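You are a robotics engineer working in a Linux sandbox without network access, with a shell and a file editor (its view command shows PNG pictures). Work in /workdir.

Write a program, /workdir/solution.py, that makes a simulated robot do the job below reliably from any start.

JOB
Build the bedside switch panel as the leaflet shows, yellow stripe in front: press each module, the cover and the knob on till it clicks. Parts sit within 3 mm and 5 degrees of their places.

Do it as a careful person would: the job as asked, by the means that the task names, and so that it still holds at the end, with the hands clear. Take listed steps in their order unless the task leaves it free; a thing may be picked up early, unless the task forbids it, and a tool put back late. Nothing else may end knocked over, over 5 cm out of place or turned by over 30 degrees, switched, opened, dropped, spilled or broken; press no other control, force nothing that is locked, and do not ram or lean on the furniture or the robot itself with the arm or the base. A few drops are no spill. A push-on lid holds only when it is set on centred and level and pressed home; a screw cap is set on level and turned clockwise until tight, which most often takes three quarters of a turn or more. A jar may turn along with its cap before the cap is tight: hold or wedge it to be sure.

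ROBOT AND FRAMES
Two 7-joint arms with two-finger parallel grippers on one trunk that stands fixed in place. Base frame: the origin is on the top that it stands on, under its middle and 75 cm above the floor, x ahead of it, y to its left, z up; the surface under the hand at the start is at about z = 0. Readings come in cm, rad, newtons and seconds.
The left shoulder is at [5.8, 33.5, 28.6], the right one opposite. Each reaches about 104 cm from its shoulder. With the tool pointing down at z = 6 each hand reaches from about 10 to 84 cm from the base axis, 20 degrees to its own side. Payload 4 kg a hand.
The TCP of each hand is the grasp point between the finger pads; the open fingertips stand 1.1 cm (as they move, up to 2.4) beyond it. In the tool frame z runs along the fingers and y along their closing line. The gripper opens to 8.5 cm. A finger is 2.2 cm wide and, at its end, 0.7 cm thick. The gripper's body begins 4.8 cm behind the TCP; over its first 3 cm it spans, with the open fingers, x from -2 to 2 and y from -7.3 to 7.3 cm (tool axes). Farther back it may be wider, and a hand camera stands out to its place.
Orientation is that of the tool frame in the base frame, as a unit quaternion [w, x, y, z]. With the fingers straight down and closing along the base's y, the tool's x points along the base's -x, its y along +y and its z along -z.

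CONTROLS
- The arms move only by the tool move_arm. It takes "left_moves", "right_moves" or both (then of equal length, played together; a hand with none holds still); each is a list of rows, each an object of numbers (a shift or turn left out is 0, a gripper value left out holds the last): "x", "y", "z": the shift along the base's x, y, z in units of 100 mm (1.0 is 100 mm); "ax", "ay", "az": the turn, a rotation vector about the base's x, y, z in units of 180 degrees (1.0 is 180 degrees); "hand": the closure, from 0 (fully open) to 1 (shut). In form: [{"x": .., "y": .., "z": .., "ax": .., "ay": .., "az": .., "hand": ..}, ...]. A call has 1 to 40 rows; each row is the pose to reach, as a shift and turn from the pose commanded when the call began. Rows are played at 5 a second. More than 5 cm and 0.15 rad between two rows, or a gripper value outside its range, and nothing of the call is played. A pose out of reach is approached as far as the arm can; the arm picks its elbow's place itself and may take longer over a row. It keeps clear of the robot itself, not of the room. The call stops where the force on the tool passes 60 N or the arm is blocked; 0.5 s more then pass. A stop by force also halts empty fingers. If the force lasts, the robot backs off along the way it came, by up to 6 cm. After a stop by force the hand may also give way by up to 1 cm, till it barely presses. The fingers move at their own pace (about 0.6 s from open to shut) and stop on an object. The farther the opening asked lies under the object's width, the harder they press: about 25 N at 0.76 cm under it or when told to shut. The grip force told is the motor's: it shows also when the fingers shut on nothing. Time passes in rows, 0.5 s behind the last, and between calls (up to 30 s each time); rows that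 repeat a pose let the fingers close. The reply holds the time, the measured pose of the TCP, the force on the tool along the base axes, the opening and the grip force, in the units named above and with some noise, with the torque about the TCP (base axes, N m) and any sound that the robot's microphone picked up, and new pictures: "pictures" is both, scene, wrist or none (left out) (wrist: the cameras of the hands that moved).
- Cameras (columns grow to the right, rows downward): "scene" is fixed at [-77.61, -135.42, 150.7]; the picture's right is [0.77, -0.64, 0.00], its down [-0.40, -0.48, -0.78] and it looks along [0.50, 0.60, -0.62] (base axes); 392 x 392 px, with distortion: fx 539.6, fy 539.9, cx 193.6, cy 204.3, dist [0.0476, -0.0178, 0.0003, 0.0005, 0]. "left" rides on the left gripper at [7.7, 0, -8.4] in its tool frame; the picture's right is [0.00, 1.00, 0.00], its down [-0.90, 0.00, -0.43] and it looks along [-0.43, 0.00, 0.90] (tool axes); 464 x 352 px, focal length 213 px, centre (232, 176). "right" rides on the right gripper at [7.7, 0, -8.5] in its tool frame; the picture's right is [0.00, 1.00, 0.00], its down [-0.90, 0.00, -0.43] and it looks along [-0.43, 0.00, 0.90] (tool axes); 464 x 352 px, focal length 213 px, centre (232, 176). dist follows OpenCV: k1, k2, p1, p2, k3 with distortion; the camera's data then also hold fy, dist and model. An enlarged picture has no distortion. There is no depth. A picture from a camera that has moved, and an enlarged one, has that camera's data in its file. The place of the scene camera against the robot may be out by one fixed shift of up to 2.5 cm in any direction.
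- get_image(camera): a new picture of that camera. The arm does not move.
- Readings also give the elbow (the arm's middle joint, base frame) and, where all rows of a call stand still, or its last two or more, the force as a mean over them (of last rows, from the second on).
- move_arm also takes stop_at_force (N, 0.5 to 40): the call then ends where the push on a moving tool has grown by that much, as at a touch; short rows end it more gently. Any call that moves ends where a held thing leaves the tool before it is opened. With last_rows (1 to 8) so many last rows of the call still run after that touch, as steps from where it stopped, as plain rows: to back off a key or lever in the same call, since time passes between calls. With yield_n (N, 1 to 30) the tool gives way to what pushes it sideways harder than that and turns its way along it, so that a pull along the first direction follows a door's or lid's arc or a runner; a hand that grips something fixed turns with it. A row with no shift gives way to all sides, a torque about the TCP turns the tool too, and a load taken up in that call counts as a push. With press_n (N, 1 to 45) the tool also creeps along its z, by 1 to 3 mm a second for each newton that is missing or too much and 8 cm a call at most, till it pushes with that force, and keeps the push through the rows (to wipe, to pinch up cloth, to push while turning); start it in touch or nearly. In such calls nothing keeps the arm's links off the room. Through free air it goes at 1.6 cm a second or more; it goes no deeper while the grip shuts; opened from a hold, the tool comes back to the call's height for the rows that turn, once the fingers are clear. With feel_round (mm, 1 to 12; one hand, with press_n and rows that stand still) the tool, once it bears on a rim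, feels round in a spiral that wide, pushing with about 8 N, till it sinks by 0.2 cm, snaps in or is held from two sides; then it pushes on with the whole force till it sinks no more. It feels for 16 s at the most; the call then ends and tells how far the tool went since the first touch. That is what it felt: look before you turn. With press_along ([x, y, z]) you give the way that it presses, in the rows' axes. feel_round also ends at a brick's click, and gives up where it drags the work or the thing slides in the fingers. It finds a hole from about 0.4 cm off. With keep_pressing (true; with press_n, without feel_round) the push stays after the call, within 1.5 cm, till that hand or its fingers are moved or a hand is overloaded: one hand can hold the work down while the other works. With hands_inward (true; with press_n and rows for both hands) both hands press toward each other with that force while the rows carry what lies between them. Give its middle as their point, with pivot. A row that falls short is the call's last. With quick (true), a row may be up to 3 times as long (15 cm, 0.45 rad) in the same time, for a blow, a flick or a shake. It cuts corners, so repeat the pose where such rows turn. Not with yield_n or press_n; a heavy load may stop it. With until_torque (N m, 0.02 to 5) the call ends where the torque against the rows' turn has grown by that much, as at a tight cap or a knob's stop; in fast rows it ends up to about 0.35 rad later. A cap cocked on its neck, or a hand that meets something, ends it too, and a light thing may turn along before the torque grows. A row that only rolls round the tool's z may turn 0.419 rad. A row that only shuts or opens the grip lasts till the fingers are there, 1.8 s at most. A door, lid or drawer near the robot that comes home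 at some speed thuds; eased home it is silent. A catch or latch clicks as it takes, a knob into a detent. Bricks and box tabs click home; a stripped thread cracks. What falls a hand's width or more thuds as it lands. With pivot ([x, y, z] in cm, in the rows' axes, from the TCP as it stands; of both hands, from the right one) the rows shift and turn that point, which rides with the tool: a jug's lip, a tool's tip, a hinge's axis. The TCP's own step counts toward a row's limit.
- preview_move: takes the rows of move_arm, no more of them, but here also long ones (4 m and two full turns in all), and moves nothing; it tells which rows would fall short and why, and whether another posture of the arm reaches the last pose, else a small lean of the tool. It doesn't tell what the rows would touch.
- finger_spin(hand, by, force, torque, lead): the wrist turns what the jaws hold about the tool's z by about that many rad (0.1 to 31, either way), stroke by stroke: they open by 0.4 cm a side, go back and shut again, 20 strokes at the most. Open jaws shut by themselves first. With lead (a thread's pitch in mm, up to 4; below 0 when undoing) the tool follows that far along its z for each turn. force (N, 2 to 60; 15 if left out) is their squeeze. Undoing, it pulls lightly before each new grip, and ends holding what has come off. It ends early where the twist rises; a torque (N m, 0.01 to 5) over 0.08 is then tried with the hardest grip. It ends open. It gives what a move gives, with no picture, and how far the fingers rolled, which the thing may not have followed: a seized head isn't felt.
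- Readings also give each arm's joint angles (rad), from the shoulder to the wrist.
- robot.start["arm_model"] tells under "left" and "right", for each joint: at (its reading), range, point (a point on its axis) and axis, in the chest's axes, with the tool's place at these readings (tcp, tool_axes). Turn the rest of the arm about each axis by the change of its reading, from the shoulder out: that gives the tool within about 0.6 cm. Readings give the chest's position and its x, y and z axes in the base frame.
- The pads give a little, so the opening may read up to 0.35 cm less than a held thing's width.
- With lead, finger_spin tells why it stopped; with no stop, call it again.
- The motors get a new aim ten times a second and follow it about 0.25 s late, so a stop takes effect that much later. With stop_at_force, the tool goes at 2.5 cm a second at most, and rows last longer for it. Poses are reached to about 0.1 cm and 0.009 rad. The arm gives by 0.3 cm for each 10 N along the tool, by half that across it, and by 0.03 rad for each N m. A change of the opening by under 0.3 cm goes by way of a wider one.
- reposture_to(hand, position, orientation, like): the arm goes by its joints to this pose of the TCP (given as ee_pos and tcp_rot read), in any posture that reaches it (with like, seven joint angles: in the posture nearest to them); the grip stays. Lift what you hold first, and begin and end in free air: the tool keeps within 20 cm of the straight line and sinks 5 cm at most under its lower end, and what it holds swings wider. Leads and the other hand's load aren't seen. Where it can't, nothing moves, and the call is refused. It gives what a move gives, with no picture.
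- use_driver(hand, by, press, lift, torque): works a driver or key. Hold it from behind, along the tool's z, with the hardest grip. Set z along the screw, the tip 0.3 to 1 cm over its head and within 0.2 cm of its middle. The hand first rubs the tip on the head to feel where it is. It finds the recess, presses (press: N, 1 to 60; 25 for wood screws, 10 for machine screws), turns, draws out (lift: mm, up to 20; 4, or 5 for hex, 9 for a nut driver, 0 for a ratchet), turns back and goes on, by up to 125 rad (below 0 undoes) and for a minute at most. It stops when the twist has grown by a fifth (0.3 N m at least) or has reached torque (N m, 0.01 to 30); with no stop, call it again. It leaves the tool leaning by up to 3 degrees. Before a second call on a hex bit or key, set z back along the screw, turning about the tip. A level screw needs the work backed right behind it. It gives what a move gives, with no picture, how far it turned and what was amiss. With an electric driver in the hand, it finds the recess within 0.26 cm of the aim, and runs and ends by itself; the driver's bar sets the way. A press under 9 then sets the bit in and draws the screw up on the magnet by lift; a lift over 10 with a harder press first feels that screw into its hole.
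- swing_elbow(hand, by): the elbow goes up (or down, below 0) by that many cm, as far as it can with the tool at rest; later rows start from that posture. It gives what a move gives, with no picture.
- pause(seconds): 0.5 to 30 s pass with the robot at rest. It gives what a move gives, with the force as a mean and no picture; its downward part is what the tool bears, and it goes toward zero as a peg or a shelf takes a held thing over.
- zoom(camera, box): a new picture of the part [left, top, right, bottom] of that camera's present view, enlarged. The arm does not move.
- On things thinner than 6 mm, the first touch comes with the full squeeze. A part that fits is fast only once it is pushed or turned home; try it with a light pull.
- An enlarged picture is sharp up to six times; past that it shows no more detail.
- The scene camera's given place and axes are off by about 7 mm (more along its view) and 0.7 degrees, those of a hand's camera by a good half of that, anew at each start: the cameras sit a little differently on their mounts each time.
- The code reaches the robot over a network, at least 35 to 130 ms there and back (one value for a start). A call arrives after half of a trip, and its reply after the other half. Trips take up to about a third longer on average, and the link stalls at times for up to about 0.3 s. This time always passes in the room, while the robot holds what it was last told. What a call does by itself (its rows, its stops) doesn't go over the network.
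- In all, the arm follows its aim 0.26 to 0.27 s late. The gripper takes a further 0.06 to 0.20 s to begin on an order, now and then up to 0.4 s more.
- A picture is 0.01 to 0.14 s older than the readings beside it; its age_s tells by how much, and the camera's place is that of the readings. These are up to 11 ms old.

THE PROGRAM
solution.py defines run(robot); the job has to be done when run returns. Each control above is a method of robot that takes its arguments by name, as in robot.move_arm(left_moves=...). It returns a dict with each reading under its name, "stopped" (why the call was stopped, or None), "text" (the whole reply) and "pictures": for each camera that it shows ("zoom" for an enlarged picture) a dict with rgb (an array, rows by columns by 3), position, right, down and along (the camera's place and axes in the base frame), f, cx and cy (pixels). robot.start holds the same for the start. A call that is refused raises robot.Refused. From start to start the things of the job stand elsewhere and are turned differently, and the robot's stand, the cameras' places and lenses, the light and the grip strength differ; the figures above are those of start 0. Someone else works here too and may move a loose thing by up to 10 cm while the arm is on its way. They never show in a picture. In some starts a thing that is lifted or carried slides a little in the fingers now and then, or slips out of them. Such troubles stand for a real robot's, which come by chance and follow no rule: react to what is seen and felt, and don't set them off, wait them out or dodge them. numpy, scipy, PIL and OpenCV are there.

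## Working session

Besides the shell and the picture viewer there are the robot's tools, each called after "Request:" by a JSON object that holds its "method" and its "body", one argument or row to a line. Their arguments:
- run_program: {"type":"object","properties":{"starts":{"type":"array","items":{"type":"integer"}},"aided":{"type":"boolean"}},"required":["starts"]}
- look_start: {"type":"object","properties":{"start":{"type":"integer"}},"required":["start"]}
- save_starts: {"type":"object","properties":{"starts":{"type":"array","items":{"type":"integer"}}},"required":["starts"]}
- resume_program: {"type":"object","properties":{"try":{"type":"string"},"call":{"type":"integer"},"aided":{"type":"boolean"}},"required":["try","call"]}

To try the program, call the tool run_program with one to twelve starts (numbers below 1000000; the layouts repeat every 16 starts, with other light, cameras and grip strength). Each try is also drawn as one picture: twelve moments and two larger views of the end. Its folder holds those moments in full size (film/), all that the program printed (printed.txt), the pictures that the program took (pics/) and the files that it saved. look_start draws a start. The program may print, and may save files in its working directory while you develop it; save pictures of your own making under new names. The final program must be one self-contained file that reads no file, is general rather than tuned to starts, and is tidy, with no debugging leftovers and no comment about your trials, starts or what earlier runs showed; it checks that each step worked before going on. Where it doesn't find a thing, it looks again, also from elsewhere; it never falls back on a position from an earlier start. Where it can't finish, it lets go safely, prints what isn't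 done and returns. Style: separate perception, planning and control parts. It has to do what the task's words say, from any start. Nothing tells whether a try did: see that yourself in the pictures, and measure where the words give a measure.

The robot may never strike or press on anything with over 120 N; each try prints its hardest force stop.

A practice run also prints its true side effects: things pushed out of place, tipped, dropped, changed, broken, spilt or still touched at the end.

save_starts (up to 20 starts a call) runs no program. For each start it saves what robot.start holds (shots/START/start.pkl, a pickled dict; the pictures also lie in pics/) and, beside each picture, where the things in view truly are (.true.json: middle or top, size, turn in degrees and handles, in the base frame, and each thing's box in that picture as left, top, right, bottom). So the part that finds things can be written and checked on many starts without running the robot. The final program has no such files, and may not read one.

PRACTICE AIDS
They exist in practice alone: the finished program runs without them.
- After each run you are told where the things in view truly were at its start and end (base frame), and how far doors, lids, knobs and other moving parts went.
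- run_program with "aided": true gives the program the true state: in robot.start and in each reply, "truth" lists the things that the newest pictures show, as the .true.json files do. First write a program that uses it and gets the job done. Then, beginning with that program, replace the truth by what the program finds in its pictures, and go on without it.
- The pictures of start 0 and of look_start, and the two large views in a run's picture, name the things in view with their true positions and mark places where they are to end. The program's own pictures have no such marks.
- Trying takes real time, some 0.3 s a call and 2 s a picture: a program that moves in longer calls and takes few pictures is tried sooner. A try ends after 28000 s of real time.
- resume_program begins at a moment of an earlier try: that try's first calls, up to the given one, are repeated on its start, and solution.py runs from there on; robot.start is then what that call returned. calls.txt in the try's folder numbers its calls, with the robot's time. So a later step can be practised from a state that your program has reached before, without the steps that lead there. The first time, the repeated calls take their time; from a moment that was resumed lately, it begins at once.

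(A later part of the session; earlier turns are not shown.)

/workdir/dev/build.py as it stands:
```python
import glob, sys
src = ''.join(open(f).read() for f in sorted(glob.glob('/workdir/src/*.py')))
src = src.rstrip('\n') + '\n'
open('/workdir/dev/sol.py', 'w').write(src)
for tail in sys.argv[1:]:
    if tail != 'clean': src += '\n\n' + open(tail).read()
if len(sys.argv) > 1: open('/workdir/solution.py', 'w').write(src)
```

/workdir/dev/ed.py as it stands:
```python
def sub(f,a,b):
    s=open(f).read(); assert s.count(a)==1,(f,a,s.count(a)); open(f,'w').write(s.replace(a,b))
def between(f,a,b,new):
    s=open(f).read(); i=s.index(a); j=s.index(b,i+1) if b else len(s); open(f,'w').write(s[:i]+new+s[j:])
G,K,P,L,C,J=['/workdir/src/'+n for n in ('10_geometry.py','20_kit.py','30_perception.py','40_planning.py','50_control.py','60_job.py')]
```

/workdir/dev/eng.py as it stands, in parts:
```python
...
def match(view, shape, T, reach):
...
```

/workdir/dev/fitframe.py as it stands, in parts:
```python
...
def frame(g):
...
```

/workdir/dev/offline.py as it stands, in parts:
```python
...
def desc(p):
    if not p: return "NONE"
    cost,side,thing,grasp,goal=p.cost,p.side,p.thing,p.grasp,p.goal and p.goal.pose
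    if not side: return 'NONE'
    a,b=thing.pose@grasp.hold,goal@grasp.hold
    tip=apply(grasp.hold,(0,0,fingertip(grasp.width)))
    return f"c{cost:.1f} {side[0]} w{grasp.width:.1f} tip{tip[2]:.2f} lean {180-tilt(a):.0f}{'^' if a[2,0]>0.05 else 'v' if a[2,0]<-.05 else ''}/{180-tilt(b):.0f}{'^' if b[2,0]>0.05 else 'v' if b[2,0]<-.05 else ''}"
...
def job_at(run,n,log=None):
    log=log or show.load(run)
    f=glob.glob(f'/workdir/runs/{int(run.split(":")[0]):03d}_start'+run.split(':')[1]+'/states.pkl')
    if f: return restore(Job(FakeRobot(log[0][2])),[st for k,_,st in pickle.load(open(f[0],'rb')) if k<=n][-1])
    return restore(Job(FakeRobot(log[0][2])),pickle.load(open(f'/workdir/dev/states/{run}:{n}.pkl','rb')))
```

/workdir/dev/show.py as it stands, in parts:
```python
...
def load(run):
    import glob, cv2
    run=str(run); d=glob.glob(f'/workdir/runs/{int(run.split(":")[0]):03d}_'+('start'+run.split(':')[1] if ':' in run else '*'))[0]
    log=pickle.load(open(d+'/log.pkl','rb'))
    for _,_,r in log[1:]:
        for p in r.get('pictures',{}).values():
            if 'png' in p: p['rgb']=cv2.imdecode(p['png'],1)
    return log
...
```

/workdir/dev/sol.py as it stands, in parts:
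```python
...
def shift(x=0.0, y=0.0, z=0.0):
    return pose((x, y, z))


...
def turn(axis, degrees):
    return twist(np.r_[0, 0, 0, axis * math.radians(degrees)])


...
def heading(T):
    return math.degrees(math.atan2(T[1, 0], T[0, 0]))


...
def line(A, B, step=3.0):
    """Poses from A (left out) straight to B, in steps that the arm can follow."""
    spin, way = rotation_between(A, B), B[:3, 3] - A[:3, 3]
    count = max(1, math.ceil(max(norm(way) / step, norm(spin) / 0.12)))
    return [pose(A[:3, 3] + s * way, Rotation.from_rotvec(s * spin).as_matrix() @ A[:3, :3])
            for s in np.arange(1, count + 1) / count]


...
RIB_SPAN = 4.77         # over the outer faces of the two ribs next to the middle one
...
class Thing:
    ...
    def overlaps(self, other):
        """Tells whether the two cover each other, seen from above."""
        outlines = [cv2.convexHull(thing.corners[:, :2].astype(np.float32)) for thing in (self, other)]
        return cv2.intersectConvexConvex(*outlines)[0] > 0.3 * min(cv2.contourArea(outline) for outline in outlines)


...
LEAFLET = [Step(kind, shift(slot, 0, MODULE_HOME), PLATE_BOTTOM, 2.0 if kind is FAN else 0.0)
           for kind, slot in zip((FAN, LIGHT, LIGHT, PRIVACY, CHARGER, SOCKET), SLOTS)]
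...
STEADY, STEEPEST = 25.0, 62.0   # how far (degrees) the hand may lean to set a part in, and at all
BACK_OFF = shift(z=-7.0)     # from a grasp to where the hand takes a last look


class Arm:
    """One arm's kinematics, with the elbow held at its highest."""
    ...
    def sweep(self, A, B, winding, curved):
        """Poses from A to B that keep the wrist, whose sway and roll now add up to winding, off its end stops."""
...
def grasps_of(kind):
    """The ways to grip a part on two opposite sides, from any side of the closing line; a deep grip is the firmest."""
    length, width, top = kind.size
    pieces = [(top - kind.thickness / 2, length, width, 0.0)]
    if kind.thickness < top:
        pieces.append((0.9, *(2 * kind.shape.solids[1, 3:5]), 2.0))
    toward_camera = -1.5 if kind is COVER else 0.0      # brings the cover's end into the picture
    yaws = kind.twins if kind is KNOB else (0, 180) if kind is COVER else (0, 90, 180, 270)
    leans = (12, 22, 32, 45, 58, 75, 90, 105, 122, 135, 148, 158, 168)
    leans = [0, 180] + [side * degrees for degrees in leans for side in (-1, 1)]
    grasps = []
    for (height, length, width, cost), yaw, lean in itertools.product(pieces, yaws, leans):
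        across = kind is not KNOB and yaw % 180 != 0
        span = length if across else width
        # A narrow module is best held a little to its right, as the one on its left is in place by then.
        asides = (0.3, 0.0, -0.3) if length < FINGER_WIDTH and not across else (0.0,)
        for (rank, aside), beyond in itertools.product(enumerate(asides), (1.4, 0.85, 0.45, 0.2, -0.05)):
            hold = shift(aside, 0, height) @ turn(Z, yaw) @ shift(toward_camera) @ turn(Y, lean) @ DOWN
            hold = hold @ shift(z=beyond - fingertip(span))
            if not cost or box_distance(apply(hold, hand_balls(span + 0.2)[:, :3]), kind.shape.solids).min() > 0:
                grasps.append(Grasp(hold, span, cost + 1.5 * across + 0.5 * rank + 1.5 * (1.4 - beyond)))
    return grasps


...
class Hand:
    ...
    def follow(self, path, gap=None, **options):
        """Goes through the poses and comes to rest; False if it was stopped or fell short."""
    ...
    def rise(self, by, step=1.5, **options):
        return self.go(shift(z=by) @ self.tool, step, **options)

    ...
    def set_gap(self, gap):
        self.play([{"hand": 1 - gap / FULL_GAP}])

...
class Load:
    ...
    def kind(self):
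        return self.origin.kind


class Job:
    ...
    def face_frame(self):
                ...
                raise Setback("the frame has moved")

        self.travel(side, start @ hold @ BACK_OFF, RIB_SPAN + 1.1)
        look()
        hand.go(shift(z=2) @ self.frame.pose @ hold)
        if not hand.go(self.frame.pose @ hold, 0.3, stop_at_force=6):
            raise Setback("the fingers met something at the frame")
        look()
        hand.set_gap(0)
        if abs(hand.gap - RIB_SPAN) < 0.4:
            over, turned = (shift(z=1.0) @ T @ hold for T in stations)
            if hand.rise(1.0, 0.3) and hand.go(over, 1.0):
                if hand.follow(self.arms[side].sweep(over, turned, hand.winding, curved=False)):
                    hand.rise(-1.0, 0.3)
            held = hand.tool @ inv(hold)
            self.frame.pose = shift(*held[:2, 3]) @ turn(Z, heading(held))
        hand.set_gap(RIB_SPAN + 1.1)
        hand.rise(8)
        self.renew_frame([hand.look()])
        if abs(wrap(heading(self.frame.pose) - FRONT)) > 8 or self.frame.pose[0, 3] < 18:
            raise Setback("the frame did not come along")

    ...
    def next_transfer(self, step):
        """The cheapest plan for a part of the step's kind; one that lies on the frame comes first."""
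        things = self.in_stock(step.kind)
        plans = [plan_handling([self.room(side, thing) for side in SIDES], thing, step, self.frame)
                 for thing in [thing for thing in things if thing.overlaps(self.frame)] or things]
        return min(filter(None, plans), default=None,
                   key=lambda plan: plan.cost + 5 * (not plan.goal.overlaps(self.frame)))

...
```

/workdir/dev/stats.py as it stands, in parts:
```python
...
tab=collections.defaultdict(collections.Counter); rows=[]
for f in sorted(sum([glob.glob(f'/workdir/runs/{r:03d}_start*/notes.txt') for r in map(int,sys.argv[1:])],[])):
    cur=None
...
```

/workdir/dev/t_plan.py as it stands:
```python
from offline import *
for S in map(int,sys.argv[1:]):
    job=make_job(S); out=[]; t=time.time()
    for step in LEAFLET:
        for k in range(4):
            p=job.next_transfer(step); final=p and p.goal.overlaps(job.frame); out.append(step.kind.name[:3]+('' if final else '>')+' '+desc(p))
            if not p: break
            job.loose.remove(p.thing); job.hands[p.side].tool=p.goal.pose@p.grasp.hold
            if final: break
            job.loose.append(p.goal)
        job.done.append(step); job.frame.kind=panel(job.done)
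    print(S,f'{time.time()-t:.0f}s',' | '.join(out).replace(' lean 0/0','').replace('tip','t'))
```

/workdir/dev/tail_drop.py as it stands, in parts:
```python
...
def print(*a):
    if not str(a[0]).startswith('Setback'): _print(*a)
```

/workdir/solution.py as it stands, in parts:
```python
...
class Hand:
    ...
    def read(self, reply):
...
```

```bash
cd /workdir/dev; export OMP_NUM_THREADS=1; grep -H -E "pick .*w=(4.48,c=2.2|2.19,c=3.7|2.60,c=2.2)" ../runs/0{18,21,22,25}_start*/notes.txt | sed 's/..\/runs\///; s/\/notes.txt//' | cut -c1-130; cat > t_shal.py <<'EOF'
from offline import *
import sol, re
cases=[]
for f in sorted(glob.glob('/workdir/runs/02[125]_start*/notes.txt')):
    for ln in open(f):
        m=re.match(r'\[(\d+)\] pick .*w=(4.48,c=2.2|2.19,c=3.7|2.60,c=2.2)',ln)
        if m: d=f.split('/')[-2]; cases.append((f'{int(d[:3])}:{d[9:]}',int(m[1])))
orig=sol.grasps_of
for run,n in cases:
    log=[pickle.load(open(glob.glob(f'/workdir/runs/{int(run.split(":")[0]):03d}_start{run.split(":")[1]}/log.pkl')[0],'rb'))[0]]
    job=job_at(run,n,log); step=LEAFLET[len(job.done)]; out=[]
    for drop in (0,1):
        def g(kind):
            gs=orig(kind)
            if not drop: return gs
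            return [x for x in gs if round(x.cost%0.5,3)!=0.175]
        sol.grasps_of=g
        p=job.next_transfer(step); out.append(desc(p)+('' if p and p.goal.overlaps(job.frame) else ' via'))
    print(run,n,step.kind.name[:5],' || '.join(out),flush=True)
EOF
python3 t_shal.py
```

```text
021_start3015:[210] pick right knob@[21.91, -42.03, 0.8],-90,0,s0.87 g(w=2.60,c=2.2,lean=12)
021_start3017:[98] pick left light@[22.05, 36.94, 0.8],-90,0,s0.91 g(w=2.19,c=3.7,lean=22)
022_start5004:[128] pick right priva@[25.84, 32.93, 0.8],-91,0,s0.98 g(w=2.19,c=3.7,lean=0)
022_start5007:[151] pick right charg@[30.19, 21.35, 0.8],-155,0,s0.93 g(w=4.48,c=2.2,lean=0)
022_start5017:[87] pick right light@[21.95, 37.0, 0.8],-90,0,s0.93 g(w=4.48,c=2.2,lean=12)
025_start7023:[157] pick right charg@[30.03, 21.39, 0.8],-154,0,s0.87 g(w=4.48,c=2.2,lean=0)
025_start7023:[170] pick right charg@[29.39, 23.07, 0.8],-155,0,s0.85 g(w=4.48,c=2.2,lean=0)
025_start8007:[200] pick left knob@[21.92, -42.03, 0.8],-90,0,s0.93 g(w=2.60,c=2.2,lean=22)
025_start8015:[150] pick right charg@[30.01, 21.47, 0.8],-154,0,s0.94 g(w=4.48,c=2.2,lean=0)
21:3015 210 knob c5.0 r w2.6 tip0.85 lean 12v/12v || c5.4 l w2.6 tip0.61 lean 22^/22^
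21:3017 98 light c7.5 l w2.2 tip2.80 lean 22v/22v || c1.8 r w4.5 tip1.38 lean 12^/12^ via
22:5004 128 priva c6.7 r w2.2 tip2.80 lean 0/0 || c7.3 r w2.2 tip2.55 lean 0/0
22:5007 151 charg c4.6 r w4.5 tip2.80 lean 0/0 || c4.7 r w4.5 tip1.38 lean 12v/12v
22:5017 87 light c5.1 r w4.5 tip2.80 lean 12^/12^ || c5.4 r w4.5 tip1.92 lean 12^/12^
25:7023 157 charg c4.6 r w4.5 tip2.80 lean 0/0 || c4.7 r w4.5 tip1.38 lean 12v/12v
25:7023 170 charg c4.6 r w4.5 tip2.80 lean 0/0 || c4.7 r w4.5 tip1.38 lean 12v/12v
25:8007 200 knob c5.2 l w2.6 tip0.85 lean 22v/22v || c5.4 l w2.6 tip0.61 lean 22v/22v
25:8015 150 charg c4.7 r w4.5 tip2.80 lean 0/0 || c4.7 r w4.5 tip1.38 lean 12v/12v
```

```bash
cd /workdir/dev; export OMP_NUM_THREADS=1; cat > e4.py <<'EOF'
from ed import *
sub(L, """        for (rank, aside), beyond in itertools.product(enumerate(asides), (1.4, 0.85, 0.45, 0.2, -0.05)):
""", """        for (rank, aside), (beyond, risk) in itertools.product(enumerate(asides), GRIP_DEPTHS):
""")
sub(L, """cost + 1.5 * across + 0.5 * rank + 1.5 * (1.4 - beyond)))""", """cost + 1.5 * across + 0.5 * rank + risk))""")
sub(L, """BACK_OFF = shift(z=-7.0)     # from a grasp to where the hand takes a last look
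""", """BACK_OFF = shift(z=-7.0)    # from a grasp to where the hand takes a last look
# How far the fingertips reach beyond the middle of what they grip, and what that grip costs.
GRIP_DEPTHS = ((1.4, 0.0), (0.85, 0.8), (0.45, 1.4), (0.2, 1.8), (-0.05, 3.2))
""")
between(J, """        hand.set_gap(0)
        if abs(hand.gap - RIB_SPAN) < 0.4:""", """        hand.set_gap(RIB_SPAN + 1.1)
        hand.rise(8)""", """        hand.set_gap(0)
        lifted, over, turned = (shift(z=1.0) @ T @ hold for T in (self.frame.pose, *stations))
        for leg in (line(hand.tool, lifted, 0.3), line(lifted, over, 1.0),
                    self.arms[side].sweep(over, turned, hand.winding, curved=False),
                    line(turned, stations[-1] @ hold, 0.3)):
            if abs(hand.gap - RIB_SPAN) > 0.4 or not hand.follow(leg):
                break
        held = hand.tool @ inv(hold)
        self.frame.pose = shift(*held[:2, 3]) @ turn(Z, heading(held))
""")
EOF
python3 e4.py; python3 build.py tail_rec.py; sed -n '/def face_frame/,/did not come along/p' sol.py; (python3 t_plan.py 0 1 2 3 4 5 6 7 > /tmp/p1.txt 2>&1 &) ; python3 t_plan.py 8 9 10 11 12 13 14 15 > /tmp/p2.txt 2>&1; sleep 8; cat /tmp/p1.txt /tmp/p2.txt | grep -c -E "NONE|t2.80|Trace"; cat /tmp/p1.txt /tmp/p2.txt | grep -o -E " c[0-9.]+" | sort -k1.3n | tail -3
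```

```text
    def face_frame(self):
        """Turns the frame's stripe to the robot, and draws the frame out to where the hands can work on it."""
        if self.frame.score < LIKELY:
            self.find_frame()
        if abs(wrap(heading(self.frame.pose) - FRONT)) < 8 and self.frame.pose[0, 3] > 18:
            return
        spot = plan_turning_spot(self.room("left", self.frame), self.frame)
        options = {side: plan_frame_grasp(self.room(side, self.frame), self.frame, spot) for side in SIDES}
        side = min(options, key=lambda side: options[side][0])
        hand, (_, hold, (start, *stations)) = self.hands[side], options[side]

        def look():
            self.renew_frame([hand.look()])
            if distance(self.frame.pose, start) > 1.0:
                raise Setback("the frame has moved")

        self.travel(side, start @ hold @ BACK_OFF, RIB_SPAN + 1.1)
        look()
        hand.go(shift(z=2) @ self.frame.pose @ hold)
        if not hand.go(self.frame.pose @ hold, 0.3, stop_at_force=6):
            raise Setback("the fingers met something at the frame")
        look()
        hand.set_gap(0)
        lifted, over, turned = (shift(z=1.0) @ T @ hold for T in (self.frame.pose, *stations))
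        for leg in (line(hand.tool, lifted, 0.3), line(lifted, over, 1.0),
                    self.arms[side].sweep(over, turned, hand.winding, curved=False),
                    line(turned, stations[-1] @ hold, 0.3)):
            if abs(hand.gap - RIB_SPAN) > 0.4 or not hand.follow(leg):
                break
        held = hand.tool @ inv(hold)
        self.frame.pose = shift(*held[:2, 3]) @ turn(Z, heading(held))
        hand.set_gap(RIB_SPAN + 1.1)
        hand.rise(8)
        self.renew_frame([hand.look()])
        if abs(wrap(heading(self.frame.pose) - FRONT)) > 8 or self.frame.pose[0, 3] < 18:
            raise Setback("the frame did not come along")
0
 c7.1
 c7.1
 c7.6
```

```bash
cd /workdir/dev; export OMP_NUM_THREADS=1; (timeout 560 python3 t_fall.py "range(0,40,2)" > /tmp/f1.txt 2>&1 &); timeout 560 python3 t_fall.py "range(1,40,2)" > /tmp/f2.txt 2>&1; sleep 5; cat /tmp/f1.txt /tmp/f2.txt | cut -c1-4 | sort | uniq -c; grep -h FAIL /tmp/f1.txt /tmp/f2.txt | cut -c1-200
```

```text
      2 FAIL
     34 OK  
FAIL 4 L11 knob [19.87 -3.64  1.18] tilt90 top->46 | NONE 3s
FAIL 29 L14 fan m [17.78 27.84  3.45] tilt180 top->7 | c2.7 r w4.5 t3.58 lean 12v/12v ->180 [16. 30.] | c6.0 r w4.5 t3.47 lean 32v/44^ ->104 [17. 29.] | c3.8 r w4.5 t3.11 lean 20v/20v ->85 [18. 33.] |
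```

```bash
cd /workdir/dev; python3 build.py clean; cd ..; python3 -c "
import ast,re
s=open('solution.py').read(); t=ast.parse(s)
names=[n.name for n in ast.walk(t) if isinstance(n,(ast.FunctionDef,ast.ClassDef))]+[x.id for n in t.body if isinstance(n,ast.Assign) for x in ast.walk(n.targets[0]) if isinstance(x,ast.Name)]
print([n for n in set(names) if len(re.findall(r'\b'+n+r'\b',s))<2])
print(len(s.splitlines()), max(map(len,s.splitlines())), re.findall(r'open\(|pickle|truth|Recorder|traceback',s))
"; md5sum solution.py; python3 -c "print([s%16 for s in (9011,9013,9016,9017,9018,9019,9020,9023,9025,9028,9031,9038)])"
```

```text
[]
1822 120 []
b7b5dbde3abf01c1c0f0f67174ad3717  solution.py
[3, 5, 8, 9, 10, 11, 12, 15, 1, 4, 7, 14]
```

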